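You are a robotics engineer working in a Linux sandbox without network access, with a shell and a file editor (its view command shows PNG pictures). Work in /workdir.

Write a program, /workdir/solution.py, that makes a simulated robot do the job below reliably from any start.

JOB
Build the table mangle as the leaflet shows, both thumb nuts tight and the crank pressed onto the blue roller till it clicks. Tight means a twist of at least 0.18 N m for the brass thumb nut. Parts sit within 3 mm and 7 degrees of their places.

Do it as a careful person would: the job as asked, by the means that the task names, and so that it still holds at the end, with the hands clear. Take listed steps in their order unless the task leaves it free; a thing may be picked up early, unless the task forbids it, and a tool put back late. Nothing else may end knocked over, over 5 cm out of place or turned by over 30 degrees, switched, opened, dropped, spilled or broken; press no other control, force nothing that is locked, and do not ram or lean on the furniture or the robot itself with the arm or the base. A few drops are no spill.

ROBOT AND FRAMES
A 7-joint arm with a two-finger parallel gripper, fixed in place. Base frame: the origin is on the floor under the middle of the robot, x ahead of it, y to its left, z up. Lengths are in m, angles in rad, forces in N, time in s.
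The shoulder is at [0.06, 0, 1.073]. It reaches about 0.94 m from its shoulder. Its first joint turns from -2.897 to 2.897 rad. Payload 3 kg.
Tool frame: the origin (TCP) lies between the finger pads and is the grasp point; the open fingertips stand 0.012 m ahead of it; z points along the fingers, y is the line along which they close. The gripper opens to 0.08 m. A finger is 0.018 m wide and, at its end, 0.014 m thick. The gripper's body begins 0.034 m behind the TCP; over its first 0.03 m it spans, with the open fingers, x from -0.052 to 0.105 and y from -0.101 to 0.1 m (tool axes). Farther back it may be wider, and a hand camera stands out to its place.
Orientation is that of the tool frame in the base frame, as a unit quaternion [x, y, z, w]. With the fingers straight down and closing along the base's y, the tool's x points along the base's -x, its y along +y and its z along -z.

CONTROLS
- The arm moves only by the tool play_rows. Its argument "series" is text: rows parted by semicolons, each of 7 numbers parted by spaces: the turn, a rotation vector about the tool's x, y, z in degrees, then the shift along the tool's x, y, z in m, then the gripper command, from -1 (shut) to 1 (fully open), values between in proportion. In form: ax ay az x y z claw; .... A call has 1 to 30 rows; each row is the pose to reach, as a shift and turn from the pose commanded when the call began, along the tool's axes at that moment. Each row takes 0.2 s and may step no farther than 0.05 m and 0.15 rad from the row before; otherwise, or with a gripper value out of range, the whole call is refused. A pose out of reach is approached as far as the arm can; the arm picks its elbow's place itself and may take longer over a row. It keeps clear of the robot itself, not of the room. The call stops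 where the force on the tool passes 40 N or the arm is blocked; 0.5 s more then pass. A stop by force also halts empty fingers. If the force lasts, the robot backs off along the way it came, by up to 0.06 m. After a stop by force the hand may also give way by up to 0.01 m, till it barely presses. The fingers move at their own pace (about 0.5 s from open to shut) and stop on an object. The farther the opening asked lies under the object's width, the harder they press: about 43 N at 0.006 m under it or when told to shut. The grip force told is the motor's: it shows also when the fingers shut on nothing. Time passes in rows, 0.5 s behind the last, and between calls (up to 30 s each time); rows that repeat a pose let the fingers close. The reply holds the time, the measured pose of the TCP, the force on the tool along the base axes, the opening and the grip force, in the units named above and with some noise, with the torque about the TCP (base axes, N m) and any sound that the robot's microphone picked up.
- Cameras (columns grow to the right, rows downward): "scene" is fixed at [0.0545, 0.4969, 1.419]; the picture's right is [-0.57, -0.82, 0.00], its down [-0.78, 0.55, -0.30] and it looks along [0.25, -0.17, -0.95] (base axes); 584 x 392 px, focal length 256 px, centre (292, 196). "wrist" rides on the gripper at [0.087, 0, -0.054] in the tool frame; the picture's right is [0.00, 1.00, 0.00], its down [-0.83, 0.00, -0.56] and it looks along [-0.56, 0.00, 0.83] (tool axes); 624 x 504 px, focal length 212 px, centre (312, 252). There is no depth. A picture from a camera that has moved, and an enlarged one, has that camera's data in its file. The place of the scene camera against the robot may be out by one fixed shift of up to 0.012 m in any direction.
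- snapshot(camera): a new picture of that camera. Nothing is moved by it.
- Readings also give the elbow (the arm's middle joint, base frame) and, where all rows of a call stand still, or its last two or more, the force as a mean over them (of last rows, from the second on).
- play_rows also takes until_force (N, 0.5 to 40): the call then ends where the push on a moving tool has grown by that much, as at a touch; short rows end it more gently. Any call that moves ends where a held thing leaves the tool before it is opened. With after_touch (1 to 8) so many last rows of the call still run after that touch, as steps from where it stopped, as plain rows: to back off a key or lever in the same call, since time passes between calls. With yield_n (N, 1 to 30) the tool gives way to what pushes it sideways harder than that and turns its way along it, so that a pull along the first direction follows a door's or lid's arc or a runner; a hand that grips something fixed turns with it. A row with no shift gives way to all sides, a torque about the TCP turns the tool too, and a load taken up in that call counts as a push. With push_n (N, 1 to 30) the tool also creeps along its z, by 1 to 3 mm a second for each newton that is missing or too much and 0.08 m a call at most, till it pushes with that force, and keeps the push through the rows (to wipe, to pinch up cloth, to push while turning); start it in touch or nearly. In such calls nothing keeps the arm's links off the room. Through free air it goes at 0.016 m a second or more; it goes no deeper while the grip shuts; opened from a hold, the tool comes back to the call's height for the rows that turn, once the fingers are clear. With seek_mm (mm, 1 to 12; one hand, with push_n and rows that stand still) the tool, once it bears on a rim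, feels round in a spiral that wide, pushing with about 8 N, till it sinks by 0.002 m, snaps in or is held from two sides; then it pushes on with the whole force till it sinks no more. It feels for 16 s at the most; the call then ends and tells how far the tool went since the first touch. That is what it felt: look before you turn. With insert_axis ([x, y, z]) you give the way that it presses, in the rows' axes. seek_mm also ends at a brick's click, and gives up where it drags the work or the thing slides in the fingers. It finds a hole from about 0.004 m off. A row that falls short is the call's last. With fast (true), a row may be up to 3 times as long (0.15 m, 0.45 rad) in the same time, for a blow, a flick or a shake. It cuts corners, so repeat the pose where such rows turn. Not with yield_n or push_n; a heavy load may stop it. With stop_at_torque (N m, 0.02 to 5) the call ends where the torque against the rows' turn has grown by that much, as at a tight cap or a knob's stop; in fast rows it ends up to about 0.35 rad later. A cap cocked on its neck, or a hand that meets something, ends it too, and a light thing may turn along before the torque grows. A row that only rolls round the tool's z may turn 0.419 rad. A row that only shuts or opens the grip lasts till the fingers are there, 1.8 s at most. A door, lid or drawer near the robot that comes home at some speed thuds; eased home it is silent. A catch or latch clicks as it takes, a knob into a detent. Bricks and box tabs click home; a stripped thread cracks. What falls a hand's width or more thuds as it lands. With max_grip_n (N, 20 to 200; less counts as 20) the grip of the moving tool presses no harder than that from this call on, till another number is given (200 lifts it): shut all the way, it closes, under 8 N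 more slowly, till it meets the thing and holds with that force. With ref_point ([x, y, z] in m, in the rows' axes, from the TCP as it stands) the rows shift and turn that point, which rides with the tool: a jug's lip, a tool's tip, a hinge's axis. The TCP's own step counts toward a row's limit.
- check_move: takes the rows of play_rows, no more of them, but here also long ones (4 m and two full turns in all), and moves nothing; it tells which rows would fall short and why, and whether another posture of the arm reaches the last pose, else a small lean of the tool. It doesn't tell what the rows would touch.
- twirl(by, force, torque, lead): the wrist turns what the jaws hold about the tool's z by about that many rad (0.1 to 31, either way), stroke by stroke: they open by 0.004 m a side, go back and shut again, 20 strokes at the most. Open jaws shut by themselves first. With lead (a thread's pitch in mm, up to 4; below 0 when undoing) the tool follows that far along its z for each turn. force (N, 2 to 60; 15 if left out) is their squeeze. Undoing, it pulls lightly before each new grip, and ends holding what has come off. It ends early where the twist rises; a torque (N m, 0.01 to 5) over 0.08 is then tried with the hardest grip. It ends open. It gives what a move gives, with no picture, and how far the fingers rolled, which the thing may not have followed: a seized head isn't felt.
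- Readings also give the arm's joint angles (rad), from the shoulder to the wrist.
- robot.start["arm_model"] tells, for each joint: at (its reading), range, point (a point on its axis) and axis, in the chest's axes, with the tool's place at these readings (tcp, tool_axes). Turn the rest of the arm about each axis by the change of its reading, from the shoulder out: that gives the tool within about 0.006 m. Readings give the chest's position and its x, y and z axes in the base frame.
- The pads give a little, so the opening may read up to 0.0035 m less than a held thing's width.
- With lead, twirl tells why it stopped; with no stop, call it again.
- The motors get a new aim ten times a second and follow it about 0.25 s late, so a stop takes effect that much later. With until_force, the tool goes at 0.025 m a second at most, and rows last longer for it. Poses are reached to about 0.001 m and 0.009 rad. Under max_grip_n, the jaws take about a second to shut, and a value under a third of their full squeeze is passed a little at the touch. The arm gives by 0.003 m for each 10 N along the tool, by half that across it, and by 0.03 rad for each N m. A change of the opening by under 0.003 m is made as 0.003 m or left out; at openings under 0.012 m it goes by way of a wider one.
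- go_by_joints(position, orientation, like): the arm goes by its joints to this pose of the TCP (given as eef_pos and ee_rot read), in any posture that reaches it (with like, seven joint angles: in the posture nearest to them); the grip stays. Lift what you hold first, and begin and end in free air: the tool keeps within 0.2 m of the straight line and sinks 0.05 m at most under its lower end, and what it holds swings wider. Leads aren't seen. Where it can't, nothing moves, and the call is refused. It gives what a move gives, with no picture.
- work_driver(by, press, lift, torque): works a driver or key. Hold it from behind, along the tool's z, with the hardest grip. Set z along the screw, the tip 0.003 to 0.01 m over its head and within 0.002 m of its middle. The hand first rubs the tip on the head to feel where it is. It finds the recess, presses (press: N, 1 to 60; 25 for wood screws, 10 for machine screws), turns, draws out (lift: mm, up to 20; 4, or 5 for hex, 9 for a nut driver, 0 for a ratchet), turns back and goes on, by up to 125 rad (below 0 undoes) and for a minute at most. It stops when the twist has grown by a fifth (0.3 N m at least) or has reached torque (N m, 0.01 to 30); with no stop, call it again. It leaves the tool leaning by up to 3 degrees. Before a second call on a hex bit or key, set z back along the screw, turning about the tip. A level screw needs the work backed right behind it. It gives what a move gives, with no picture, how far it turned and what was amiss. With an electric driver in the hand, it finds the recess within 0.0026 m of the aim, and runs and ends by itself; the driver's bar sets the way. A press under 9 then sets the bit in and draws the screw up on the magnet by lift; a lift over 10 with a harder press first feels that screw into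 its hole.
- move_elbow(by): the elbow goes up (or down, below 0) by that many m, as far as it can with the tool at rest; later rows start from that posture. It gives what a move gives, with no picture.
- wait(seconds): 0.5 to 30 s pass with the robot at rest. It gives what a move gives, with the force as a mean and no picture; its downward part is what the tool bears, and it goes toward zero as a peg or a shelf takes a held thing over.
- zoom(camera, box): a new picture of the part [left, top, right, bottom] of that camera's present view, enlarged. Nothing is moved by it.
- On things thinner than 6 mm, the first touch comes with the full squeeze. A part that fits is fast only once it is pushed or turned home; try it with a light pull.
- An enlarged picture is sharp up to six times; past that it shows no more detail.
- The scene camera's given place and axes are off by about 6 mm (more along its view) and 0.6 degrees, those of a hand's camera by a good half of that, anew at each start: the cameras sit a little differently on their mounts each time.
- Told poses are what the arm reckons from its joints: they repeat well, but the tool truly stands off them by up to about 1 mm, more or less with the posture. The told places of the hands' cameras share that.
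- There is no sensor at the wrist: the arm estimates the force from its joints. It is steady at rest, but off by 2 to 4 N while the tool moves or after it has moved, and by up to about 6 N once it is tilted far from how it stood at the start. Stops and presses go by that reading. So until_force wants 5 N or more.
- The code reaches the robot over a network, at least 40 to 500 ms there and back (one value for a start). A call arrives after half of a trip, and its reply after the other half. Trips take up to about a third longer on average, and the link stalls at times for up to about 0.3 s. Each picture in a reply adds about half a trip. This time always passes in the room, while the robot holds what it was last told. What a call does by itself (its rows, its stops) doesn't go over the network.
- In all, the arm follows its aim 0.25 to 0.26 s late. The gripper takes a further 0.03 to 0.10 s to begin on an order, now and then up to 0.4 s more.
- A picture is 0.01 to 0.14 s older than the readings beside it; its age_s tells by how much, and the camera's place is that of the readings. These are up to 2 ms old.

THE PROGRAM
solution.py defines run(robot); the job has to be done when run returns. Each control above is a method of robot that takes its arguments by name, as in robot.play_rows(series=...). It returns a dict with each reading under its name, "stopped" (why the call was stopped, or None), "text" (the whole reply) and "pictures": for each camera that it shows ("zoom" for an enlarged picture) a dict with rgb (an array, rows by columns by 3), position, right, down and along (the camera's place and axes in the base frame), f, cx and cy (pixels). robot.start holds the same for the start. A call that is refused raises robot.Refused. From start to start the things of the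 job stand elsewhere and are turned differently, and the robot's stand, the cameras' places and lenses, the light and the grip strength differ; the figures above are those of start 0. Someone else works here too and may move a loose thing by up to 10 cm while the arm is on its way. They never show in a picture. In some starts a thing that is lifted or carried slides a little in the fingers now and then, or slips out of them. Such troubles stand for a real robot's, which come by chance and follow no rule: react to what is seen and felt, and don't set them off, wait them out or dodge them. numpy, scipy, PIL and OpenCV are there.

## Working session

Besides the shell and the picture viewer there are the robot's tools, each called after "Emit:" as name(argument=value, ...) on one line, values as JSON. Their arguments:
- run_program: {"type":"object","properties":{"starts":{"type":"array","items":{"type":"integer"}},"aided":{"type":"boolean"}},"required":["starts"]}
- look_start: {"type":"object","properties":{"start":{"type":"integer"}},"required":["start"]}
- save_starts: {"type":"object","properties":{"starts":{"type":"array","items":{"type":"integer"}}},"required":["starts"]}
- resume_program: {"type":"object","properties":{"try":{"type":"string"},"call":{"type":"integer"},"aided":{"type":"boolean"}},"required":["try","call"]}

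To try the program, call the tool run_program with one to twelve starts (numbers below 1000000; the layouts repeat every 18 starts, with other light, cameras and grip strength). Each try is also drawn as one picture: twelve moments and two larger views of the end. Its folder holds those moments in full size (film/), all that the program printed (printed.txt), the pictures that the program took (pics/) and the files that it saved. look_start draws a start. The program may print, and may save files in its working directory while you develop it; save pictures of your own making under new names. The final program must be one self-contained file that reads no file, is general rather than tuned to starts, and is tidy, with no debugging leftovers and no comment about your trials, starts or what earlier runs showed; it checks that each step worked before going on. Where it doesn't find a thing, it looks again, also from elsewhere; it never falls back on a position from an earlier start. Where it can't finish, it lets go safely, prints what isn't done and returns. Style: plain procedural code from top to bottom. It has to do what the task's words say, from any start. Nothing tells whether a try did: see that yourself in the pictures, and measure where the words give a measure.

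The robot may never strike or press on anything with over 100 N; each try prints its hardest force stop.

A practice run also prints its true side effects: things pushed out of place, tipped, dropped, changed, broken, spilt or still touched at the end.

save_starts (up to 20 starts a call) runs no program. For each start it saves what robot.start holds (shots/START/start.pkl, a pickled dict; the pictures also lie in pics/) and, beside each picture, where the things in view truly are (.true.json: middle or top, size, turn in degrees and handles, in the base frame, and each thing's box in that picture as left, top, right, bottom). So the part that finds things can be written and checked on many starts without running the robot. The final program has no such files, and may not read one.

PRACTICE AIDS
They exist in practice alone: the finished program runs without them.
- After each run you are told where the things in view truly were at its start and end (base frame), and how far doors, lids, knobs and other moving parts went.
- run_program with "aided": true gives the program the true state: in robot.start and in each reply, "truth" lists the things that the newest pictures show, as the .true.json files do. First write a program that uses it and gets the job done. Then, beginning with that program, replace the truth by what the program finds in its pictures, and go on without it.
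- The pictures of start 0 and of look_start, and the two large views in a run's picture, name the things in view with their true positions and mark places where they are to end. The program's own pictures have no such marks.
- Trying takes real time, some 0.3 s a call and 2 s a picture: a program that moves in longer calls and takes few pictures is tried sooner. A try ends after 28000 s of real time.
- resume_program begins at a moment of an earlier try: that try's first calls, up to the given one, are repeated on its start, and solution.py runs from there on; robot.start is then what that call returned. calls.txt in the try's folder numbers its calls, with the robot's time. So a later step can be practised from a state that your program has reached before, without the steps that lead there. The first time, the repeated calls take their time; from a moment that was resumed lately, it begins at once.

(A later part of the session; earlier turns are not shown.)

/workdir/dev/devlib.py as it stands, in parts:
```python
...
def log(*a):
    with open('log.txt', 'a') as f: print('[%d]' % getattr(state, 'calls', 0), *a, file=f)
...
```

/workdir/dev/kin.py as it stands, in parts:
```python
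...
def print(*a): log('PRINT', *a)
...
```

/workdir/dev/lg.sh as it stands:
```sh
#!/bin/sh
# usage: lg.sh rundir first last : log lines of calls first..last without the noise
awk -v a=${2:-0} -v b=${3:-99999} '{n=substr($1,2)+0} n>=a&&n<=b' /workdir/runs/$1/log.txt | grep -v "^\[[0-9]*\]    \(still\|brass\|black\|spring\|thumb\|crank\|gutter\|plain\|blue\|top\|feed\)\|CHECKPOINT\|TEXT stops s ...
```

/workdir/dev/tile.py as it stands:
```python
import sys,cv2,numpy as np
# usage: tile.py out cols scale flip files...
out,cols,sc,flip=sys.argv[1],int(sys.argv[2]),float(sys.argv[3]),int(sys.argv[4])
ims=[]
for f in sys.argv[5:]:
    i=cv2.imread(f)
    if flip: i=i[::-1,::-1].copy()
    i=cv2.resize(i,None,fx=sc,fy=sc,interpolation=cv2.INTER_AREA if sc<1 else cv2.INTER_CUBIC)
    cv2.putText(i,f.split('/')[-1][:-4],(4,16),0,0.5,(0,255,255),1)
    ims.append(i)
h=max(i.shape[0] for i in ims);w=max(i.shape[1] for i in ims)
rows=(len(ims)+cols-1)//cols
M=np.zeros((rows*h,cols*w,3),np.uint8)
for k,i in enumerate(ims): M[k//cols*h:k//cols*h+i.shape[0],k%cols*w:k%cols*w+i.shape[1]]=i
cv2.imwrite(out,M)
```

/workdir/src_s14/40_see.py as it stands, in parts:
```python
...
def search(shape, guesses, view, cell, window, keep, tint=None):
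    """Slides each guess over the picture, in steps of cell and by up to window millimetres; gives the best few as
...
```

```bash
cd /workdir; cat src/50_find.py; cat dev/devlib.py
```

```text
# ---------------------------------------------------------------- finding the loose parts

SMALL = "brass bearing", "black bearing", "thumb nut", "spring"
LARGE = "feed shelf", "gutter", "top bar", "plain roller", "blue roller"
ODD_LEAD = 0.06
YAWS = {"thumb nut": (0, 15), "brass bearing": range(0, 180, 12), "black bearing": range(0, 180, 12),
        "crank": range(0, 360, 8), "blue roller": range(0, 360, 4)}
SHELF_ON_SIDE = 74.4
TOPPLED = {"feed shelf": (SHELF_ON_SIDE, -SHELF_ON_SIDE, 180), "top bar": (141, -141, 180), "gutter": (180,)}


def on_board(points):
    """Points in millimetres on the work board, counted from where the frame stood at first."""
    return apply(inv(state.board), points) / MM


def middle_of(name):
    return SHAPES[name]["span"].mean(0)


def within(points, T, span):
    flat = apply(inv(T), points)[..., :2] / MM
    return ((flat > span[:, 0]) & (flat < span[:, 1])).all(-1)


def ground_at(points, doubt=0):
    """The height of the table, the board or the frame's base under the points, or within doubt millimetres of them."""
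    on_base = within(points, state.frame, BASE_SPAN + [-doubt, doubt])
    on_wood = within(points, state.board, BOARD_SPAN + [-2 * doubt, 2 * doubt])
    return state.board[2, 3] + (BASE_HEIGHT * on_base - BOARD_HEIGHT * ~on_wood) * MM


def resting(name, T, spot):
    """The part, turned like T, let down with its middle over a spot."""
    T = pose(spot - T[:3, :3] @ middle_of(name), T[:3, :3])
    corners = apply(T, SHAPES[name]["corners"])
    return pose([0, 0, (ground_at(corners) - corners[:, 2]).max()]) @ T


def usual_turns(name):
    """The turns in which a part lies flat; on a second search also those in which it lies when it has toppled."""
    if name == "spring":
        return [np.eye(4)] + [turn(Z, yaw) @ turn(Y, 90) for yaw in range(0, 180, 10)]
    rolls = (0, 180) if name == "crank" else (0, *TOPPLED.get(name, ())) if state.surveys > 1 else (0,)
    return [turn(Z, yaw) @ turn(X, roll) for roll in rolls for yaw in YAWS.get(name, range(0, 180, 4))]


def all_turns(name):
    """Turns that cover every way in which a part can lie; a long one does not stand on end."""
    if name.endswith("roller"):
        return [T @ turn(Y, pitch) for T in usual_turns(name) for pitch in (-16, -8, 0, 8, 16)]
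    if name in LARGE:
        return [turn(Z, yaw) @ turn(Y, pitch) @ turn(X, roll) for yaw in range(0, 360, 6)
                for pitch in (-18, -8, 0, 8, 18) for roll in range(0, 31 if name == "gutter" else 181, 15)]
    ups = [turn(Y, np.degrees(np.arccos(1 - 2 * k / 170))) @ turn(Z, 137.508 * k) for k in np.arange(170) + 0.5]
    if name in ("thumb nut", "spring"):
        return [inv(up) for up in ups if name != "spring" or up[2, 2] > -0.1]
    return [turn(Z, yaw) @ up for up in ups if up[2, 1] >= 0 or name == "crank" for yaw in range(0, 360, 15)]


def board_colour(view):
    pixels = project(view, apply(state.board, box(range(-390, 460, 15), range(-265, -60, 15), (0,)) * MM))
    return np.median(sample(view.soft, pixels[inside(view, pixels)][None])[0], axis=0)


def tinted(name, pixels):
    """Which pixels have the part's colour, going by the board's grey. A bright light washes yellow out to white."""
    r, g, b = np.moveaxis(pixels / state.grey, -1, 0)
    warm, light = (r - b) / (r + b + 0.3), (r + g + b) / 3
    red = (r > 1.5 * g) & (np.abs(g - b) < 0.35 * (r - g))
    washed_out = (pixels[..., 0] > 243) & (pixels[..., 1] > 230)
    grey, yellow = np.abs(warm) < 0.13, ((warm > 0.13) | (warm > 0.03) & (light > 1.6) | washed_out) & ~red
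    black = grey & (light < 0.9)
    return {"gutter": grey, "spring": grey & (light > 0.3), "top bar": red, "blue roller": warm < -0.13, "black bearing": black,
            "crank": yellow | black}.get(name, yellow)


def colour_share(name, views, T, screens):
    """How much of the part, so far as it shows, has its colour."""
    points, hits = apply(T, SHAPES[name]["filling"]), [np.zeros(3)]
    for view in views:
        pixels = project(view, points)
        shows = inside(view, pixels) & ~hidden(points, view.camera[:3, 3], [*view.screens, *screens])
        hits.append(tinted(name, sample(view.soft, pixels[None])[0, shows]))
    return min(1, np.concatenate(hits).mean() / 0.8)


def widened(mask, pixels):
    size = 2 * int(round(pixels)) + 1
    return cv2.dilate(mask.astype(np.uint8), cv2.getStructuringElement(cv2.MORPH_ELLIPSE, (size, size))) > 0


def scale_of(view):
    """Pixels for each millimetre on the board."""
    return view.f * MM / (view.camera[2, 3] - state.board[2, 3])


def board_places(view):
    """For each pixel, the x and y at which it shows the board."""
    pixels = np.dstack(np.meshgrid(*map(np.arange, view.rgb.shape[1::-1]))) + 0.5
    return on_board(rays_to_height(view, pixels, state.board[2, 3]))[..., :2]


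def standing_out(view):
    """The pixels that are unlike what lies along the board from them, and also unlike what lies across it."""
    corner = np.array([-560, -340, 0])
    grid = corner + 2 * np.dstack(np.meshgrid(np.arange(570), np.arange(250), [0]))
    flat = np.log(sample(view.soft, project(view, apply(state.board, grid * MM))) + 25)
    unlike = [np.linalg.norm(flat - median_filter(flat, size), axis=2) for size in ((1, 61, 1), (61, 1, 1))]
    return sample(np.minimum(*unlike), (board_places(view) - corner[:2]) / 2 + 0.5) > 0.3


def stray_pixels(view, things):
    """The pixels of the work area that stand out or show a sharp edge, and that no known thing accounts for."""
    x, y = np.moveaxis(board_places(view), -1, 0)
    inward = np.minimum(np.minimum(x - BOARD_SPAN[0, 0], BOARD_SPAN[0, 1] - x),
                        np.minimum(y - BOARD_SPAN[1, 0], BOARD_SPAN[1, 1] - y))
    known = np.zeros(x.shape, bool)
    above_base = {"solids": FRAME["solids"][1:]}
    for shape, T in [(above_base, state.frame), (HOLDERS, state.board), (BASKETS, state.board), *state.leaflet,
                     *view.screens, *things]:
        known |= silhouette(view, shape, T) > 0
    columns, rows = edge_points(FRAME, state.frame, view, ())[1].astype(int).T
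    known[rows, columns] = True
    detail = np.linalg.norm(view.soft - cv2.GaussianBlur(view.soft, (0, 0), 1.2), axis=2)
    sharp = (detail > 0.06 * (view.soft.mean(2) + 25)) & (np.abs(inward - 2) > 10) & (y > -300)
    shaded = widened(known | silhouette(view, FRAME, state.frame), 9 * scale_of(view))
    work_area = (np.abs(x - 10) < 550) & (y > -312) & (y < 130)
    return work_area & (sharp & ~widened(known, 3.5 * scale_of(view)) | view.odd & ~shaded)


def over_board(view, mask):
    """The pixels of a mask as points just over the board."""
    return rays_to_height(view, np.argwhere(mask)[:, ::-1] + 0.5, state.board[2, 3] + 8 * MM)


def coils_in(view):
    """The view with nothing left in it but the patches that are finely striped all over, as a spring is."""
    if "coils" not in vars(view):
        mm = scale_of(view)
        fine = cv2.GaussianBlur(view.rgb.mean(2), (0, 0), max(0.6, 0.25 * mm))
        coarse = cv2.GaussianBlur(fine, (0, 0), max(1.8, 0.75 * mm))
        striped = widened(np.abs(fine - coarse) > 0.045 * (coarse + 25), mm)
        patches = np.float32(widened(~widened(~striped, 5 * mm), 4 * mm)[..., None] * state.grey)
        view.coils = SimpleNamespace(**{**vars(view), "rgb": patches, "soft": cv2.GaussianBlur(patches, (0, 0), 1)})
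    return view.coils


def coil_match(T, view, taken):
    """How well a spring's outline and the striped patch round it cover one another, but for the pixels taken."""
    outline = silhouette(view, COIL_OUTLINE, T) > 0
    near = cv2.distanceTransform(np.uint8(~outline), cv2.DIST_L2, 3) < 5 * scale_of(view)
    patch = view.rgb.any(2) & near & (outline | ~taken)
    return (outline & patch).sum() / max(1, (outline | patch).sum())


def refine_spring(guesses, views, screens):
    """A spring's coils offer edges everywhere, so it is fitted to its striped patch."""
    views = [coils_in(view) for view in views]
    taken = [widened(sum(silhouette(view, *screen) for screen in screens), scale_of(view)) for view in views]
    fits = [fit(COIL_OUTLINE, T, views, trust((6, 6, 0.03), (0.02, 0.02, 8)), (4, 3, 3, 3), screens)[0] for T in guesses]
    shares = [np.mean([coil_match(T, *seen) for seen in zip(views, taken)]) for T in fits]
    return fits[np.argmax(shares)], np.interp(max(shares), (0.35, 0.95), (0, 1)), 1


def refine(name, guesses, views, screens):
    """The best of the guesses, drawn onto the views, with the share of its edges and colour that they bear out.
    An overturned gutter shows a mere outline, which an upright one has too, so that counts for less."""
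    if not guesses:
        return None, 0, 0
    if name == "spring":
        return refine_spring(guesses, views, screens)
    shape, level = SHAPES[name], trust((6, 6, 0.3), (0.1, 0.1, 8))
    reaches = np.array([3, 2.5, 2, 1.5, 1, 0.7]) * (2.2 if name in LARGE else 1.5 if name == "crank" else 1)
    T, share, _ = best_fit(shape, guesses, views, level, reaches, screens)
    if name in LARGE:
        guesses = [T] + [slid for _, slid in search(shape, [T], views[0], 1.5, 45, 1, tinted(name, views[0].soft))]
        T, share, _ = best_fit(shape, guesses, views, level, reaches[2:], screens)
    if name in LARGE and share < 0.8:
        T, share, _ = best_fit(shape, [T @ shift(mm) for mm in range(-42, 43, 6)], views, level, reaches[2:], screens)
    leaning = best_fit(shape, [T, *guesses], views, trust((6, 6, 3), 3 if name in LARGE else 8), reaches, screens)
    if leaning[1] > share + ODD_LEAD:
        T, share, _ = leaning
    if name in TOPPLED and share < 0.75 and tilt_of(T[:3, 2]) > 10:
        middle = pose(middle_of(name))
        rolled = [raised(T @ middle @ turn(X, roll) @ inv(middle), mm) for roll in range(-18, 19, 6) for mm in (-8, -4, 0, 4)]
        guesses = [T] + [slid for _, slid in search(shape, rolled, views[0], 1.5, 12, 10, tinted(name, views[0].soft))]
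        T, share, _ = best_fit(shape, guesses, views, trust((6, 6, 3), 3), reaches[1:], screens)
    return T, share * (0.8 if name == "gutter" and T[2, 2] < 0 else 1), colour_share(name, views, T, screens)


def guess_near(name, turns, spot, window, view, keep, lift=0):
    guesses = [raised(resting(name, T, spot), lift) for T in turns]
    shape, view = (COIL_OUTLINE, coils_in(view)) if name == "spring" else (SHAPES[name], view)
    return search(shape, guesses, view, 1 if name in SMALL else 2, window, keep, tinted(name, view.soft))


def large_parts(views, names, things):
    """The best match in the views for each of the named large parts, if it is good enough."""
    hunches = {name: [] for name in names}
    for view in views:
        points = over_board(view, stray_pixels(view, things))
        cells, counts = np.unique(np.round(points[:, :2] / 0.09), axis=0, return_counts=True)
        for x, y in cells[counts > 25 * scale_of(view) ** 2] * 0.09:
            for name in names:
                found = guess_near(name, usual_turns(name), np.array([x, y, state.board[2, 3]]), 50, view, 2)
                hunches[name] += [(score, T, view) for score, T in found]
    matches = []
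    for name in names:
        for _, T, view in sorted(hunches[name], key=lambda hunch: -hunch[0])[:8]:
            spot = apply(T, middle_of(name))
            others = [other for other in views if other is not view and inside(other, project(other, spot), 30)]
            T, edges, colour = refine(name, [T], [view] + others, things)
            shown = max(inside(v, project(v, apply(T, SHAPES[name]["p"]))).mean() for v in views)
            matches.append((edges * colour * shown, name, T))
    found = {}
    for score, name, T in sorted(matches, key=lambda match: -match[0]):
        others = [(FRAME, state.frame), *things, *placed(found.values())]
        if score > 0.4 and name not in found and least_room(SHAPES[name], T, others) > -4:
            log('   large %s %.2f' % (name, score), on_board(apply(T, middle_of(name))).round())  # dev
            found[name] = Part(name, T)
    return list(found.values())


def spot_of(view, mask):
    """Where a patch of pixels lies, its length and how much of it has the colour of each kind of part."""
    (x, y), sides, _ = cv2.minAreaRect(np.float32(over_board(view, mask)[:, :2] / MM))
    place = np.array([x * MM, y * MM, ground_at(np.array([x * MM, y * MM, 0])) + 8 * MM])
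    return SimpleNamespace(place=place, length=max(sides), breadth=min(sides), area=mask.sum() / scale_of(view) ** 2,
                           tints={name: tinted(name, view.soft[mask]).mean() for name in SHAPES})


def pieces_of(view, mask):
    """A patch of pixels, and where it is long enough for several small parts, also its pieces."""
    whole = spot_of(view, mask)
    count = min(4, int(whole.length / 25))
    if count < 2:
        return [whole]
    labels = np.full(mask.shape, -1)
    labels[mask] = kmeans2(over_board(view, mask), count, minit="++", seed=0)[1]
    pieces = [spot_of(view, labels == k) for k in np.unique(labels[mask])]
    for piece in pieces:
        piece.area /= 2
    return [whole] + pieces


def stray_spots(views, things):
    """The spots where something lies that is not among the known things; the plainest and those by the board first."""
    found = []
    for view in views:
        stray = stray_pixels(view, things)
        count, labels = cv2.connectedComponents(widened(stray, 4.5 * scale_of(view)).astype(np.uint8))
        patches = (stray & (labels == k) for k in range(1, count))
        found += [spot for mask in patches if mask.sum() > 20 * scale_of(view) ** 2 for spot in pieces_of(view, mask)]
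    spots = []
    for spot in sorted(found, key=lambda spot: -spot.area):
        if spot.breadth > 7 and all(np.linalg.norm(spot.place - other.place) > 16 * MM for other in spots):
            spots.append(spot)
    return sorted(spots, key=lambda spot: not within(spot.place, state.board, BOARD_SPAN + [[-40, 40], [-40, 10]]))

# ---- dev helpers
import json, os, time
np.set_printoptions(precision=2, suppress=True, linewidth=190)
TRUTH = []; CP = None
NAME = {'mangle gutter':'gutter','drive roller':'blue roller','coil spring':'spring','mangle top bar':'top bar','brass thumb nut':'thumb nut','black roller crank':'crank'}
def g6(A, B): d = gap(A, B); return np.r_[d[:3] / MM, np.degrees(d[3:])].round(1)
def log(*a):
    with open('log.txt', 'a') as f: print('[%d]' % getattr(state, 'calls', 0), *a, file=f)
def show(view, shape, T, back=0):
    im = view.rgb[:, :, ::-1].copy()
    if shape is not None:
        for p in edge_points(SHAPES[shape] if isinstance(shape, str) else shape, T, view, view.screens)[1]:
            cv2.circle(im, tuple(int(round(x * 8)) for x in p - .5), 7, (0, 255, 0), -1, cv2.LINE_AA, 3)
    cv2.imwrite('s%03d.jpg' % (state.calls - back), im)
def keep_view(v, name, **extra):
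    cv2.imwrite(name + '.png', v.rgb[:, :, ::-1])
    json.dump(dict(position=v.told[:3,3].tolist(), right=v.told[:3,0].tolist(), down=v.told[:3,1].tolist(), along=v.told[:3,2].tolist(), f=v.f, cx=v.centre[0], cy=v.centre[1], width=state.width, **extra), open(name + '.json', 'w'))
def keep_views(views, name):
    for i, v in enumerate(views): keep_view(v, '%s%03d_%d' % (name, state.calls, i))
    checkpoint(quiet=True)
def checkpoint(quiet=False):
    import pickle
    d = {k: getattr(state, k) for k in ('mount','frame','aim','opening','focal','arm','shoulder','grey','calls','way_back','faults','surveys','unfound','joints','failed','leaflet','board') if hasattr(state, k)}
    d.update(built=[(p.name, p.T) for p in state.built], loose=[(p.name, p.T) for p in state.loose], held=state.held, truth=TRUTH, slipped=state.slipped and (state.slipped.name, state.slipped.T))
    pickle.dump(d, open('cp%03d.pkl' % state.calls, 'wb'))
    if not quiet: log('CHECKPOINT cpu %.0f' % time.process_time())
def nearest_truth(p, name=None):
    ts = [t for t in TRUTH if t['call'] >= state.calls - 2 and t['n'] in SHAPES and name in (None, t['n'])]
    return min(ts, key=lambda t: np.linalg.norm(t['centre'] - p)) if ts else None
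def seen_log(best, score, spot, views):
    p = centre_of(best) if best else spot; t = nearest_truth(p)
    log('match', best and best.name, '%.2f' % score, on_board(p).round(), best and 'lean %.0f' % lean_of(best.name, best.T), t and 'truth %s T%d %s' % (t['n'], t['tilt'], ((p - t['centre']) / MM).round(1)))
    show(views[1], best and best.name, best and best.T)
    if not best or score < .7 or (t and t['n'] != best.name): keep_views(views, 'close')
def built_log(part, step, rel, share, views, T, frame):
    t = nearest_truth(centre_of(part), part.name); o = offset_of(rel, step); F = [u for u in TRUTH if 'frame' in u['n']]
    tr = ''
    if t and F:
        R = state.frame[:3, :3]; tr = 'truth %s T%d' % ((((np.array(t['centre']) - F[0]['centre']) @ R) / MM + [0, -9, 79] - apply(step.place, middle_of(part.name)) / MM).round(1), t['tilt'])
    log('SITS %s %.2f' % (part.name, share), o[0].round(1), '%.1f' % o[1], tr, 'frame', g6(inv(state.frame) @ frame @ step.place, step.place)[:3]); show(views[1], part.name, T)
    if share < .6: keep_views(views, 'sits')
class Spy:
    def __init__(s, r): s.r = r; s.start = r.start; s.Refused = r.Refused; state.calls = 0; s.eat(r.start)
    def eat(s, rep):
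        for t in rep.get('truth') or []:
            n = NAME.get(t['name'], t['name'])
            TRUTH[:] = [u for u in TRUTH if not (u['n'] == n and (n not in SMALL or np.linalg.norm(np.subtract(u['centre'], t['centre'])) < .01))] + [dict(t, n=n, call=state.calls)]
        return rep
    def __getattr__(s, n):
        def f(**k):
            state.calls += 1; rep = s.eat(getattr(s.r, n)(**k))
            with open('replies.txt', 'a') as g: print(state.calls, n, {a: b for a, b in k.items() if a != 'series'}, rep['text'].replace('\n', ' | ') if n != 'zoom' else '', file=g)
            if n != 'zoom':
                tail = rep['text'].split('chest axes')[-1].partition('\n')[2].replace('\n', ' | ')
                tail = ' | '.join(t for t in tail.split(' | ') if not t.startswith('stops so far'))
                if tail and n != 'twirl' and not ('until_force' in k and tail.startswith('stopped in row') and 'grown' in tail and 'heard' not in tail): log('   TEXT', tail[:200])
            return rep
        return f
def resume(robot):
    import pickle, base64
    d = pickle.loads(base64.b64decode(CP))
    vars(state).update(robot=robot, heard='', unfound=None, slipped=None, failed=[]); note(robot.start)
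    TRUTH[:] = d.pop('truth', TRUTH); d.pop('joints', None)
    for k, v in d.items(): setattr(state, k, [Part(*p) for p in v] if k in ('built', 'loose') else v and Part(*v) if k == 'slipped' else v)
def report():
    log('END', state.faults, 'cpu %.0f' % time.process_time(), 't', state.reply['t'])
```

```bash
cd /workdir; python dev/tile.py dev/t.png 3 0.8 0 runs/049_start133/sits641_0.png runs/049_start133/sits641_1.png runs/049_start133/sits645_0.png runs/049_start133/sits645_1.png runs/049_start133/s621.jpg runs/049_start133/s613.jpg; grep -n "^6[23][0-9] " runs/049_start133/replies.txt | cut -c1-420 | sed -n 5,20p
```

```text
624:624 play_rows {'until_force': 8} t: 1361.5 | eef_pos: [0.6162, 0.0672, 0.7751] | ee_rot: [0.849, -0.096, 0.515, 0.069] | ft_force: [-1.2, 0.7, 5.1] | ft_torque: [-0.39, 0.32, 0.19] | grip_width: 0.0154 | finger_force: 24.5 | joint angles: [0.112, 0.569, 0.093, 2.306, -2.601, 0.878, -0.222] | elbow: [0.2969, 0.034, 1.2951] | joints allow a turn about the tool's z of: [2.967, -4.712] | chest position: [-0.0, 0.0001
625:625 play_rows {'until_force': 8} t: 1362.7 | eef_pos: [0.6155, 0.0676, 0.7739] | ee_rot: [0.849, -0.097, 0.515, 0.07] | ft_force: [-2.3, 1.6, 2.3] | ft_torque: [-0.56, 0.15, -0.11] | grip_width: 0.0154 | finger_force: 24.6 | joint angles: [0.113, 0.572, 0.091, 2.306, -2.597, 0.883, -0.223] | elbow: [0.2979, 0.0352, 1.294] | joints allow a turn about the tool's z of: [2.967, -4.712] | chest position: [-0.0, -0.0, 
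626:626 play_rows {'until_force': 8} t: 1363.9 | eef_pos: [0.6156, 0.0675, 0.7727] | ee_rot: [0.849, -0.095, 0.514, 0.075] | ft_force: [-2.6, 1.0, 1.8] | ft_torque: [-0.38, 0.03, 0.08] | grip_width: 0.0154 | finger_force: 24.8 | joint angles: [0.117, 0.576, 0.089, 2.304, -2.587, 0.883, -0.236] | elbow: [0.298, 0.036, 1.2931] | joints allow a turn about the tool's z of: [2.967, -4.712] | chest position: [-0.0001, -0.0
627:627 play_rows {} t: 1364.9 | eef_pos: [0.6152, 0.0669, 0.7763] | ee_rot: [0.85, -0.101, 0.512, 0.068] | ft_force: [-2.4, -0.6, -1.2] | ft_torque: [-0.23, 0.21, 0.06] | grip_width: 0.0152 | finger_force: 24.7 | joint angles: [0.11, 0.564, 0.091, 2.307, -2.594, 0.867, -0.22] | elbow: [0.2959, 0.034, 1.2959] | joints allow a turn about the tool's z of: [2.967, -4.712] | chest position: [-0.0, -0.0, 1.073] | chest ax
628:628 play_rows {} t: 1365.9 | eef_pos: [0.615, 0.0665, 0.7775] | ee_rot: [0.849, -0.1, 0.514, 0.061] | ft_force: [-3.1, 1.4, -0.7] | ft_torque: [-0.51, 0.16, -0.2] | grip_width: 0.0152 | finger_force: 25.9 | joint angles: [0.106, 0.56, 0.093, 2.313, -2.615, 0.869, -0.202] | elbow: [0.295, 0.0331, 1.297] | joints allow a turn about the tool's z of: [2.967, -4.712] | chest position: [-0.0, -0.0, 1.073] | chest axes:
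629:629 play_rows {'until_force': 8} t: 1367.3 | eef_pos: [0.6155, 0.0674, 0.7707] | ee_rot: [0.848, -0.098, 0.516, 0.066] | ft_force: [-1.4, 1.9, 0.3] | ft_torque: [-0.61, 0.32, 0.0] | grip_width: 0.0158 | finger_force: 25.2 | joint angles: [0.113, 0.581, 0.091, 2.304, -2.609, 0.888, -0.206] | elbow: [0.3001, 0.035, 1.2919] | joints allow a turn about the tool's z of: [2.967, -4.712] | chest position: [-0.0, 0.0001,
630:630 play_rows {'until_force': 8} t: 1368.5 | eef_pos: [0.6154, 0.0673, 0.7707] | ee_rot: [0.849, -0.098, 0.516, 0.064] | ft_force: [-1.4, 1.4, 0.1] | ft_torque: [-0.49, 0.18, 0.12] | grip_width: 0.0158 | finger_force: 25.2 | joint angles: [0.112, 0.581, 0.091, 2.304, -2.609, 0.885, -0.206] | elbow: [0.3001, 0.035, 1.2919] | joints allow a turn about the tool's z of: [2.967, -4.712] | chest position: [0.0001, 0.00
631:631 play_rows {} t: 1369.5 | eef_pos: [0.615, 0.0668, 0.7751] | ee_rot: [0.85, -0.097, 0.515, 0.06] | ft_force: [-3.3, 2.1, -0.3] | ft_torque: [-0.3, 0.21, -0.21] | grip_width: 0.0154 | finger_force: 24.5 | joint angles: [0.106, 0.565, 0.091, 2.311, -2.623, 0.871, -0.199] | elbow: [0.297, 0.0329, 1.296] | joints allow a turn about the tool's z of: [2.967, -4.712] | chest position: [-0.0, 0.0001, 1.073] | chest ax
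632:632 play_rows {} t: 1370.4 | eef_pos: [0.6151, 0.0668, 0.775] | ee_rot: [0.851, -0.098, 0.513, 0.061] | ft_force: [-6.8, 2.2, 2.3] | ft_torque: [-0.34, 0.28, -0.24] | grip_width: 0.0154 | finger_force: 24.9 | joint angles: [0.106, 0.565, 0.091, 2.309, -2.621, 0.867, -0.201] | elbow: [0.297, 0.0329, 1.296] | joints allow a turn about the tool's z of: [2.967, -4.712] | chest position: [-0.0001, 0.0001, 1.073] | che
633:633 play_rows {'until_force': 8} t: 1372.0 | eef_pos: [0.6185, 0.0666, 0.7709] | ee_rot: [0.848, -0.097, 0.517, 0.067] | ft_force: [-0.9, 0.7, 3.7] | ft_torque: [-0.63, 0.28, 0.06] | grip_width: 0.0156 | finger_force: 24.4 | joint angles: [0.113, 0.586, 0.087, 2.295, -2.613, 0.887, -0.211] | elbow: [0.301, 0.035, 1.291] | joints allow a turn about the tool's z of: [2.967, -4.712] | chest position: [-0.0, -0.0, 1.
634:634 play_rows {'until_force': 8} t: 1373.3 | eef_pos: [0.6183, 0.0666, 0.7692] | ee_rot: [0.848, -0.094, 0.517, 0.073] | ft_force: [0.0, 0.9, 2.4] | ft_torque: [-0.52, 0.16, -0.05] | grip_width: 0.0156 | finger_force: 24.8 | joint angles: [0.119, 0.59, 0.086, 2.293, -2.602, 0.892, -0.223] | elbow: [0.302, 0.036, 1.2899] | joints allow a turn about the tool's z of: [2.967, -4.712] | chest position: [-0.0, -0.0, 1.
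635:635 play_rows {} t: 1375.1 | eef_pos: [0.618, 0.0666, 0.7698] | ee_rot: [0.846, -0.092, 0.519, 0.078] | ft_force: [1.2, 0.3, -0.8] | mean force: [0.77, 0.44, -0.37] | ft_torque: [0.0, 0.16, -0.01] | grip_width: 0.0262 | finger_force: 0.0 | joint angles: [0.124, 0.59, 0.084, 2.297, -2.59, 0.901, -0.236] | elbow: [0.301, 0.0371, 1.29] | joints allow a turn about the tool's z of: [2.967, -4.712] | chest position: [0
636:636 play_rows {} t: 1376.9 | eef_pos: [0.5796, 0.0757, 0.7884] | ee_rot: [0.849, -0.098, 0.516, 0.059] | ft_force: [2.3, -0.7, -2.8] | ft_torque: [-0.02, 0.0, 0.09] | grip_width: 0.0262 | finger_force: 0.0 | joint angles: [0.133, 0.482, 0.106, 2.431, -2.59, 0.915, -0.182] | elbow: [0.276, 0.0381, 1.315] | joints allow a turn about the tool's z of: [2.967, -4.712] | chest position: [0.0001, -0.0, 1.073] | chest ax
637:637 play_rows {} t: 1382.3 | eef_pos: [0.584, 0.0496, 0.9057] | ee_rot: [-0.309, 0.944, -0.038, -0.113] | ft_force: [-0.3, -0.8, 0.9] | ft_torque: [0.13, 0.19, -0.07] | grip_width: 0.0262 | finger_force: 0.0 | joint angles: [0.007, 0.274, 0.122, 2.133, -0.183, 0.955, -0.382] | elbow: [0.2242, 0.0108, 1.3551] | joints allow a turn about the tool's z of: [2.618, -3.316] | chest position: [0.0001, -0.0, 1.073] | che
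638:638 play_rows {} t: 1384.5 | eef_pos: [0.5855, 0.0421, 0.8654] | ee_rot: [-0.001, 1.0, -0.003, 0.001] | ft_force: [0.7, -0.7, 0.0] | ft_torque: [0.15, 0.21, 0.16] | grip_width: 0.0262 | finger_force: 0.1 | joint angles: [0.014, 0.278, 0.065, 2.307, -0.042, 0.557, 0.108] | elbow: [0.225, 0.0081, 1.3541] | joints allow a turn about the tool's z of: [2.094, -4.363] | chest position: [0.0001, -0.0, 1.073] | chest axe
639:639 zoom {'camera': 'wrist', 'box': [92, 129, 403, 380]} 
```

View /workdir/dev/t.png

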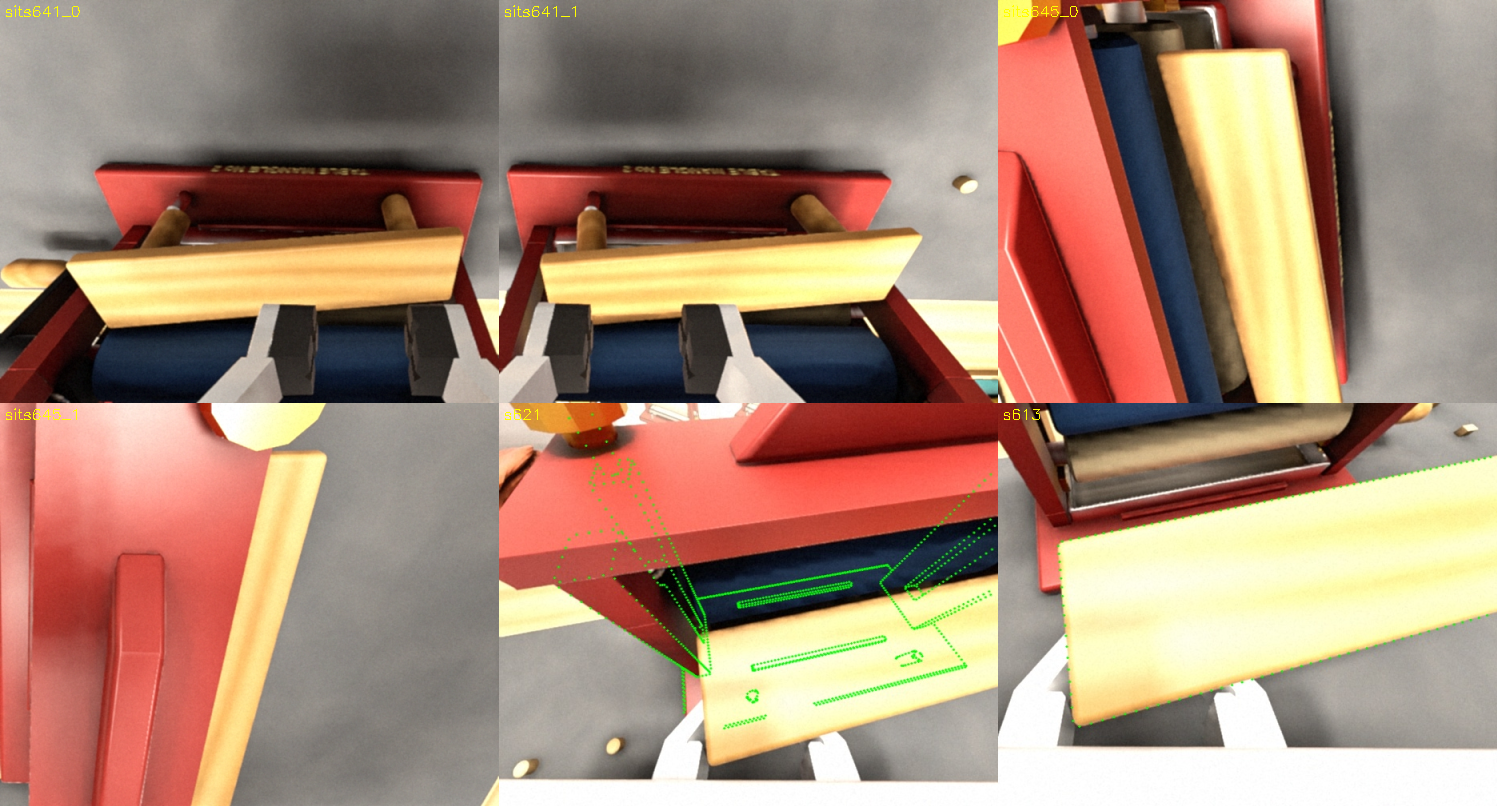

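```bash
cd /workdir; for f in runs/0[34]*/log.txt; do awk -v f=$f '/===== 13/{on=1} on&&/feel 2[89]\.|feel 3[01]\./&&g{print f, $0; n=1} on&&/frame here/{g++} on&&/WENT IN feed/{print "     ", $0} on&&/SITS feed/&&!s{print "        ", $0; s=1; exit}' $f; done | sed 's/stopped in row .*tool  /STOP /; s/runs.//; s/.log.txt//' | cut -c1-150 | grep -v "^        " | tail -90
```

```text
030_start13 [529] feel 30.0 left -0.7 F [-2.8  1.1 -4.8] None [ 0.2  0.6 -0.4  0.4  0.1  0.1]
030_start13 [558] feel 30.0 left -0.1 F [-3.3  0.2 -5. ] None [ 0.5 -0.3 -0.5  0.2  0.1 -0.2]
030_start13 [588] feel 30.0 left -0.3 F [-4.1  0.4 -4.3] None [ 0.1 -0.3 -1.1  0.1 -0.1  0. ]
033_start58 [790] feel 30.1 left 18.3 F [-0.4  0.5  2.3] STOP [-1.  -0.6 18.3  0.  -0.3  0.2]
      [796] WENT IN feed shelf 1 [-0. -1. -0.] tool x [0.2 0.4 0.9]
034_start58 [641] feel 29.5 left 16.0 F [-0.2 -0.3  1.4] STOP [ 0.2  0.3 16.  -0.3 -0.2 -0.1]
035_start84 [588] feel 29.9 left 16.3 F [-1.7 -0.4 -1. ] STOP [ 0.4  0.1 16.3  0.   0.1  0.3]
036_start72 [621] feel 28.9 left -0.0 F [-2.6  0.   1.7] None [ 0.   0.1 -0.   0.1 -0.1 -0.1]
036_start77 [948] feel 29.3 left 0.2 F [ 2.1 -0.4  0.8] None [ 0.1 -0.4  0.2 -0.2  0.2  0. ]
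036_start82 [645] feel 29.2 left 0.0 F [-0.9 -0.4 -1.3] None [-0.1  0.4  0.  -0.1  0.2 -0.2]
036_start83 [767] feel 28.4 left 0.6 F [-3.7  1.9  0.5] None [-0.2  0.2  0.6  0.1  0.  -0. ]
037_start105 [553] feel 29.2 left 0.5 F [-0.9 -1.3 -0.2] None [ 0.1  0.5  0.5 -0.3 -0.   0.2]
037_start107 [510] feel 29.5 left 0.1 F [ 2.2 -0.3  6. ] None [ 0.3  0.1  0.1 -0.4  0.1  0.1]
037_start92 [607] feel 29.5 left 0.8 F [-8.1 -3.4  3.2] None [-0.2 -0.2  0.8 -0.1 -0.1 -0.1]
037_start96 [598] feel 29.0 left -0.2 F [2.5 0.9 0.6] None [ 0.1 -0.6 -0.2 -0.  -0.1  0. ]
040_start102 [651] feel 29.7 left -0.0 F [ 1.4  0.4 -0.8] None [ 0.1  0.3 -0.   0.  -0.3 -0.1]
041_start108 [622] feel 30.1 left 0.6 F [0.3 0.9 2.3] None [ 0.2 -0.4  0.6 -0.   0.1  0.1]
041_start109 [585] feel 30.3 left 0.1 F [-2.  -3.2  2.9] None [-0.1 -0.2  0.1  0.3  0.1 -0.1]
041_start111 [750] feel 29.9 left 0.5 F [-0.8 -0.6  0.6] None [ 0.1  0.2  0.5  0.  -0.   0. ]
041_start112 [568] feel 29.0 left 17.2 F [-0.4  1.8  2.7] STOP [-0.7  1.1 17.2  0.  -0.1  0.3]
      [579] WENT IN feed shelf 2 [-0. -1. -0.] tool x [0.2 0.4 0.9]
041_start113 [826] feel 29.8 left 16.5 F [0.8 0.2 1. ] STOP [ 0.  -0.2 16.5  0.1  0.   0.1]
      [837] WENT IN feed shelf 2 [ 0. -1.  0.] tool x [-0.2  0.4  0.9]
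041_start117 [554] feel 30.0 left 0.5 F [-3.2 -0.8  1.6] STOP [-0.4 -0.1  0.5 -0.1 -0.1 -0.1]
041_start118 [602] feel 30.3 left -0.2 F [-3.6  1.   1.6] None [-0.5  0.  -0.2 -0.3  0.1  0.1]
041_start120 [674] feel 29.6 left 0.3 F [-0.2 -1.9  0.1] None [ 0.   0.2  0.3  0.2  0.  -0.1]
041_start121 [580] feel 29.4 left 16.9 F [-4.9 -4.8  4.7] STOP [ 0.2 -0.1 16.9  0.  -0.3  0.3]
041_start122 [569] feel 29.6 left 17.3 F [ 1.  -1.6  2.8] STOP [-0.1 -0.  17.3  0.  -0.  -0.2]
041_start124 [607] feel 29.2 left 18.2 F [-0.7 -1.3  0.8] STOP [-0.2  0.7 18.2  0.4 -0.2  0.3]
      [613] WENT IN feed shelf 1 [ 0. -1.  0.] tool x [-0.2  0.4  0.9]
042_start115 [703] feel 29.0 left 20.7 F [-0.2 -4.   1.1] STOP [ 0.3  0.1 20.7  0.  -0.1  0.2]
      [720] WENT IN feed shelf 3 [ 0.  -1.8 -0. ] tool x [-0.2  0.4  0.9]
042_start125 [575] feel 29.8 left 0.7 F [ 1.4 -1.3  2.8] STOP [ 0.2  0.2  0.7 -0.  -0.2 -0.2]
042_start126 [719] feel 29.6 left 0.6 F [-1.6  2.1  0.6] None [-0.7 -0.1  0.6  0.   0.  -0.3]
042_start127 [622] feel 30.4 left 0.9 F [-1.1 -2.4  3.8] None [ 0.1  0.4  0.9  0.3 -0.1  0.1]
042_start129 [608] feel 30.7 left -0.3 F [ 0.6  2.2 -2.4] None [ 0.   0.  -0.3  0.2 -0.1 -0.1]
042_start130 [556] feel 29.0 left 17.6 F [1.8 1.6 0.6] STOP [ 0.   0.  17.6 -0.2  0.1  0.2]
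      [567] WENT IN feed shelf 2 [-0. -1.  0.] tool x [0.2 0.4 0.9]
042_start131 [601] feel 29.3 left 16.8 F [1.1 2.9 1.6] STOP [-0.2 -0.5 16.8 -0.2 -0.1  0.3]
      [612] WENT IN feed shelf 2 [ 0. -1.  0.] tool x [-0.2  0.4  0.9]
042_start132 [637] feel 30.1 left -0.0 F [-0.6 -1.2 -3.2] None [ 0.1  0.2 -0.  -0.  -0.1  0.3]
042_start134 [628] feel 29.5 left 1.9 F [-2.3 -0.6  5. ] None [ 0.1  0.4  1.9  0.  -0.2  0. ]
042_start135 [631] feel 29.6 left 0.4 F [-3.4 -4.2  1.2] None [ 0.1 -0.1  0.4  0.1  0.1  0.1]
048_start128 [941] feel 28.9 left 17.0 F [ 1.6 -1.9 -0.3] STOP [ 0.2 -0.4 17.  -0.2  0.1  0.2]
      [947] WENT IN feed shelf 1 [ 0. -1. -0.] tool x [0.2 0.4 0.9]
049_start10 [598] feel 29.7 left 0.8 F [ 3.1  2.6 -2.3] None [ 0.   0.2  0.8 -0.2  0.   0.2]
049_start1003 [637] feel 29.7 left 0.0 F [-1.1 -0.7  1. ] None [-0.5  0.2  0.  -0.1 -0.2  0.3]
049_start1013 [621] feel 30.4 left 1.5 F [-1.6  0.5  3.3] None [ 0.4 -0.2  1.5  0.4 -0.  -0.1]
049_start1034 [618] feel 30.0 left 17.2 F [-1.1 -1.5  0.7] STOP [-0.1  0.4 17.2  0.1  0.2 -0.3]
      [624] WENT IN feed shelf 1 [ 0. -1.  0.] tool x [0.2 0.4 0.9]
049_start1036 [584] feel 29.4 left 0.6 F [ 1.2 -2.2  0.9] None [ 0.4  0.5  0.6  0.1 -0.   0.1]
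049_start1043 [539] feel 29.6 left 0.5 F [ 4.9 -0.1  0.4] None [ 0.2 -0.3  0.5  0.1  0.1 -0. ]
049_start1065 [724] feel 29.8 left 0.3 F [0.7 2.5 1.2] None [-0.2 -0.2  0.3  0.1  0.2  0.1]
049_start1076 [621] feel 29.7 left 0.6 F [-7.3 -1.6  0.2] None [ 0.  -0.1  0.6 -0.1  0.1  0. ]
049_start1078 [597] feel 30.0 left -0.2 F [-1.1 -0.4  3.2] None [ 0.   0.  -0.2 -0.2  0.  -0. ]
049_start133 [625] feel 30.1 left 8.1 F [-2.3  1.6  2.3] STOP [-1.2 -1.   8.1  0.  -1.2 -0.2]
      [634] WENT IN feed shelf 2 [0. 1. 0.] tool x [0.1 0.5 0.9]
049_start5 [601] feel 30.5 left 0.4 F [-1.8  0.6  0. ] None [ 0.2 -0.1  0.4  0.2 -0.   0. ]
```

```bash
cd /workdir; grep -n "=====\|TROUBLE\|END" runs/049_start1048/log.txt | head -40; sh dev/lg.sh 049_start1048 90 260 190 | head -90
```

```text
6:[12] ===== 0 gutter
93:[96] ===== 1 brass bearing
105:[111] TROUBLE the brass bearing has slipped out of the fingers
137:[137] TROUBLE the brass bearing has slipped out of the fingers
206:[182] ===== 2 brass bearing
439:[303] TROUBLE no brass bearing was found
486:[317] TROUBLE no brass bearing was found
534:[327] TROUBLE no brass bearing was found
579:[337] TROUBLE no brass bearing was found
627:[351] TROUBLE no brass bearing was found
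674:[361] TROUBLE no brass bearing was found
829:[420] TROUBLE no brass bearing was found
878:[436] TROUBLE no brass bearing was found
880:[438] END ['the brass bearing could not be fitted', 'still to be fitted: brass bearing, plain roller, blue roller, black bearing, black bearing, spring, spring, top bar, thumb nut, thumb nut, crank, feed shelf'] cpu 1164 t 1534.1
[90] feel 24.0 left 0.8 F [ 0.5 -0.8 -1.6] None [-0.3  0.1  0.8  0.1  0.2 -0.3]
[96] SITS gutter 0.93 [-0.9 -0.5  0.1] 0.8 truth [-2.9 -0.5  1. ] T0 frame [-0.1  0.3 -0.1]
[96] ===== 1 brass bearing
[100] match brass bearing 0.91 [  24. -279.    8.] lean 0 truth brass bearing T0 [-0.9 -0.2  1.2]
[104] match feed shelf 0.89 [ -92. -258.   27.] lean 0 truth feed shelf T0 [-0.4 -0.5 -1.2]
[104] grip brass bearing [0 0 7] [0. 1. 0.] tilt 0 41.8
[106] hover fit 0.93 [ 0.5  0.  -0.3 -0.   0.1  0.1]
[108] feel 30.0 left 0.4 F [-0.7  1.3  1. ] None [-0.2 -0.2  0.4  0.1  0.1 -0.4]
[109] gripped w 27.5 of 27.8 F [-0.6  1.2  1. ] [-0.2 -0.1  0.5  0.1  0.  -0.4]
[110] swung 0.89/0.89 [ 0.1  0.  -0.1 -0.1 -0.1 -0.2]
[110] in hand 0.89/0.89 w 27.5 [ 0.1  0.  -0.1 -0.1 -0.1 -0.2] [ 0.1  0.  -0.1 -0.2 -0.1 -0.4]
[111]    TEXT stopped in row 5: the held thing left the tool; the commanded pose is now the measured one
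[111] TROUBLE the brass bearing has slipped out of the fingers
[117] frame in survey 0.85 [ 0.3  0.1 -0.4 -0.1 -0.   0.1]
[117] survey, large done; missing ['brass bearing']
[117] spot [  23. -277.    8.] len 38 area 1705 [] ['brass bearing']
[121] match brass bearing 0.92 [  25. -278.    9.] lean 0 truth brass bearing T0 [ 0.  -1.5  1.6]
[121] survey done; missing []
[125] match brass bearing 0.92 [  25. -278.    9.] lean 0 truth brass bearing T0 [-0.  -1.4  1.4]
[129] match feed shelf 0.94 [ -92. -258.   27.] lean 0 truth feed shelf T0 [-0.3 -0.6 -1.6]
[129] grip brass bearing [0 0 7] [0. 1. 0.] tilt 0 41.8
[131] hover fit 0.93 [ 0.4  0.4 -0.6  0.2  0.1 -0. ]
[133] feel 30.0 left 0.1 F [ 0.8 -0.8  1.3] None [ 0.3  0.6  0.1  0.  -0.2  0.1]
[134] gripped w 27.5 of 27.8 F [-0.6  0.4  1.5] [ 0.2  0.3  0.4 -0.1  0.1  0.1]
[135] swung 0.89/0.89 [ 0.1 -0.  -0.2 -0.3 -0.   0.2]
[135] in hand 0.89/0.88 w 27.5 [ 0.1 -0.  -0.2 -0.3 -0.   0.2] [ 0.1  0.1 -0.2 -0.6 -0.1 -0.2]
[136] put down brass bearing [  69.98 -209.84   13.85] tilt 0 lean 0
[137]    TEXT stopped in row 4: the held thing left the tool; the commanded pose is now the measured one
[137] TROUBLE the brass bearing has slipped out of the fingers
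[138]    TEXT heard: thud
[143] frame in survey 0.88 [-0.   0.5 -0.2 -0.   0.  -0. ]
[143] survey, large done; missing ['brass bearing']
[143] spot [-190. -282.    8.] len 44 area 640 [] ['brass bearing']
[147] match None 0.50 [-190. -282.    8.] None truth spring T0 [ 10.8 -12.4  -4.3]
[147] spot [  -7. -254.    8.] len 39 area 413 [] []
[147] spot [419. -73.   8.] len 68 area 177 [] []
[147] spot [222.  -0.   8.] len 42 area 130 [] []
[147] spot [409.   0.   8.] len 50 area 129 [] []
[147] spot [400. -80.   8.] len 27 area 25 [] []
[151] match None 0.50 [ -59. -240.    7.] None truth feed shelf T0 [ 35.7 -12.3 -21.7]
[151] match None 0.50 [ -55. -264.    7.] None truth feed shelf T0 [ 21.5 -31.6 -21.6]
[151] match None 0.50 [ -82. -244.    7.] None truth feed shelf T0 [ 16.4   1.9 -21.7]
[151] match None 0.50 [ -79. -268.    7.] None truth feed shelf T0 [  2.2 -17.4 -21.6]
[151] match None 0.50 [-106. -248.    7.] None truth feed shelf T0 [ -2.9  16.2 -21.6]
[151] match brass bearing 0.65 [ -99. -300.   24.] lean 121 truth feed shelf T0 [-34.9 -26.   -4.6]
[151] match None 0.50 [-130. -251.    7.] None truth feed shelf T0 [-22.2  30.4 -21.6]
[151] match brass bearing 0.63 [-117. -299.   21.] lean 121 truth feed shelf T0 [-47.  -11.7  -7.7]
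[151] survey done; missing []
[155] match brass bearing 0.90 [-147. -156.    8.] lean 0 truth brass bearing T0 [-0.5 -0.4  0.7]
[159] match feed shelf 0.83 [ -93. -258.   27.] lean 0 truth feed shelf T0 [-0.7 -0.5 -1.3]
[159] grip brass bearing [ 0 -3  7] [1. 0. 0.] tilt 10 37
[161] hover fit 0.94 [-0.2 -0.3  0.6 -0.3  0.   0. ]
[163] feel 30.0 left 0.5 F [ 1.4  1.3 -0.2] None [ 0.3  0.7  0.5  0.1 -0.1  0.1]
[164] gripped w 22.6 of 23.0 F [ 1.1  1.3 -0.4] [ 0.7  0.2  0.6  0.1 -0.1  0.1]
[165] swung 0.92/0.92 [-0.3 -0.   0.1  0.   0.2  0. ]
[165] in hand 0.92/0.92 w 22.6 [-0.3 -0.   0.1  0.   0.2  0. ] [-0.7 -0.   0.5  0.1  0.3  0.2]
[166] seat room 6.3
[169] swung 0.89/0.90 [-0.4  0.   0.1 -0.  -1.5 -0. ]
[169] in hand 0.89/0.93 w 22.6 [-0.   0.   0.  -0.   0.1 -0. ] [-0.9  0.1  0.8 -0.1 -1.1 -0.2]
[170] frame here 0.86 [-0.3  0.8  0.4 -0.  -0.  -0. ]
[175] feel 47.6 left -0.4 F [-1.5 -0.1 -1.4] None [ 0.3 -0.3 -0.4  0.  -0.1  0. ]
[178] elbow 0.019 [ 0.93  0.47  0.32  1.99 -0.39  0.58 -2.42] [ 0.4 -0.1 -0.1  0.   0.1  0. ]
[182] SITS brass bearing 0.90 [0.4 0.1 0.5] 0.7 truth [-0.4 -0.7 -0.9] T0 frame [-0.1  0.1 -0.7]
[182] ===== 2 brass bearing
[186] match None 0.50 [ -99. -300.   24.] None truth feed shelf T0 [-34.9 -26.   -4.6]
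[190] match brass bearing 0.55 [ -95. -295.   16.] lean 118 truth feed shelf T0 [-29.  -25.5 -12.6]
[196] frame in survey 0.84 [ 0.   0.2 -0.7 -0.   0.1  0. ]
[196]    large feed shelf 0.77 [ -93. -258.   28.]
[200] match feed shelf 0.91 [ -93. -258.   27.] lean 0 truth feed shelf T0 [-0.4 -0.5 -1.3]
[200] survey, large done; missing ['brass bearing']
[200] spot [-184. -282.    8.] len 45 area 1090 [] ['brass bearing']
[204] match brass bearing 0.60 [-169. -295.    7.] lean 134 truth spring T0 [ 16.1 -36.6  -5.4]
[204] spot [  -0. -254.    8.] len 35 area 402 [] []
[204] spot [219.  -0.   8.] len 45 area 132 [] []
[204] spot [407.  -2.   8.] len 46 area 112 [] []
[204] spot [416. -75.   8.] len 66 area 81 [] []
[204] spot [217. -74.   8.] len 49 area 48 [] []
[208] match None 0.50 [ -59. -240.    7.] None truth feed shelf T0 [ 35.7 -12.2 -21.3]
[208] match None 0.50 [ -55. -264.    7.] None truth feed shelf T0 [ 21.5 -31.5 -21.3]
[208] match None 0.50 [ -82. -244.    7.] None truth feed shelf T0 [ 16.4   2.1 -21.3]
[208] match None 0.50 [ -79. -268.    7.] None truth feed shelf T0 [  2.2 -17.3 -21.3]
[208] match None 0.50 [-106. -248.    7.] None truth feed shelf T0 [ -2.9  16.3 -21.3]
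[208] match brass bearing 0.59 [-114. -290.    9.] lean 60 truth feed shelf T0 [-38.9  -8.4 -18.8]
[208] match None 0.50 [-130. -251.    7.] None truth feed shelf T0 [-22.2  30.6 -21.3]
[208] match brass bearing 0.62 [-132. -293.   13.] lean 61 truth feed shelf T0 [-53.2   2.9 -15.2]
[208] survey done; missing []
[212] match brass bearing 0.54 [-161. -284.   14.] lean 118 truth spring T0 [ 30.1 -34.4   1.9]
[216] match brass bearing 0.55 [-164. -289.   17.] lean 68 truth spring T0 [ 24.2 -35.8   4.9]
[222] frame in survey 0.86 [ 0.4 -0.2 -0.6 -0.1 -0.   0.1]
[222] survey, large done; missing ['brass bearing']
```

```bash
cd /workdir; python - <<'E'
import glob,re,collections
stat=collections.defaultdict(lambda:[0,0,[]])
for f in sorted(glob.glob('runs/0[34]*/log.txt')):
    cur=None
    for l in open(f):
        m=re.match(r'\[(\d+)\] grip ([a-z ]+) (\[[^\]]*\]) (\[[^\]]*\])',l)
        if m:
            name=m.group(2); ax=m.group(4) if name in('brass bearing','black bearing','gutter','top bar') else ''
            pt=m.group(3) if name=='black bearing' else ''
            cur=(name,ax,'peg' if '29' in pt else ''); c0=int(m.group(1)); got=False
        if cur and ' gripped w' in l and not got: stat[cur][0]+=1; got=True
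        if cur and 'has slipped out' in l:
            stat[cur][1]+=1; stat[cur][2].append(f[5:-8]+':%d+%d'%(c0,int(l[1:l.index(']')])-c0)); cur=None
for k,v in sorted(stat.items()): print(k,v)
import numpy as np
t=[]
for f in sorted(glob.glob('runs/0[34]*/log.txt')):
    for l in open(f):
        m=re.search(r'SITS feed shelf (\S+) \[([^\]]*)\] (\S+) truth \[([^\]]*)\]',l)
        if m and float(m.group(1))>.6: t.append([float(x) for x in (m.group(2)+' '+m.group(4)).split()]); break
t=np.array(t); t=t[np.abs(t[:,3:]).max(1)<3]; print(len(t), t.mean(0).round(2), t.std(0).round(2))
E
```

```text
('black bearing', '[0. 1. 0.]', '') [5, 0, []]
('black bearing', '[1. 0. 0.]', '') [28, 2, ['035_start83:239+7', '036_start77:310+9']]
('black bearing', '[1. 0. 0.]', 'peg') [97, 1, ['041_start113:351+8']]
('blue roller', '', '') [49, 0, []]
('brass bearing', '[0. 1. 0.]', '') [7, 2, ['049_start1048:104+7', '049_start1048:129+8']]
('brass bearing', '[1. 0. 0.]', '') [122, 9, ['035_start77:118+8', '036_start83:99+7', '037_start105:136+8', '041_start113:126+10', '041_start113:151+7', '042_start135:121+8', '048_start128:419+7', '049_start1003:125+9', '049_start1003:149+8']]
('crank', '', '') [54, 3, ['037_start96:473+9', '037_start96:497+7', '049_start1065:641+8']]
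('feed shelf', '', '') [64, 3, ['037_start98:609+17', '042_start126:656+9', '048_start128:371+9']]
('gutter', '[0. 1. 0.]', '') [76, 4, ['030_start4:63+8', '042_start128:104+6', '048_start128:273+8', '049_start1065:62+8']]
('plain roller', '', '') [60, 0, []]
('spring', '', '') [113, 5, ['036_start77:434+9', '036_start77:707+8', '041_start113:413+9', '049_start1065:363+7', '049_start133:357+9']]
('thumb nut', '', '') [124, 3, ['041_start108:469+8', '042_start126:496+7', '049_start1065:553+8']]
('top bar', '[0. 1. 0.]', '') [50, 1, ['042_start135:414+8']]
45 [ 0.02 -0.59 -0.92 -0.1   0.03  0.07] [0.26 0.39 0.34 0.53 0.48 0.05]
```

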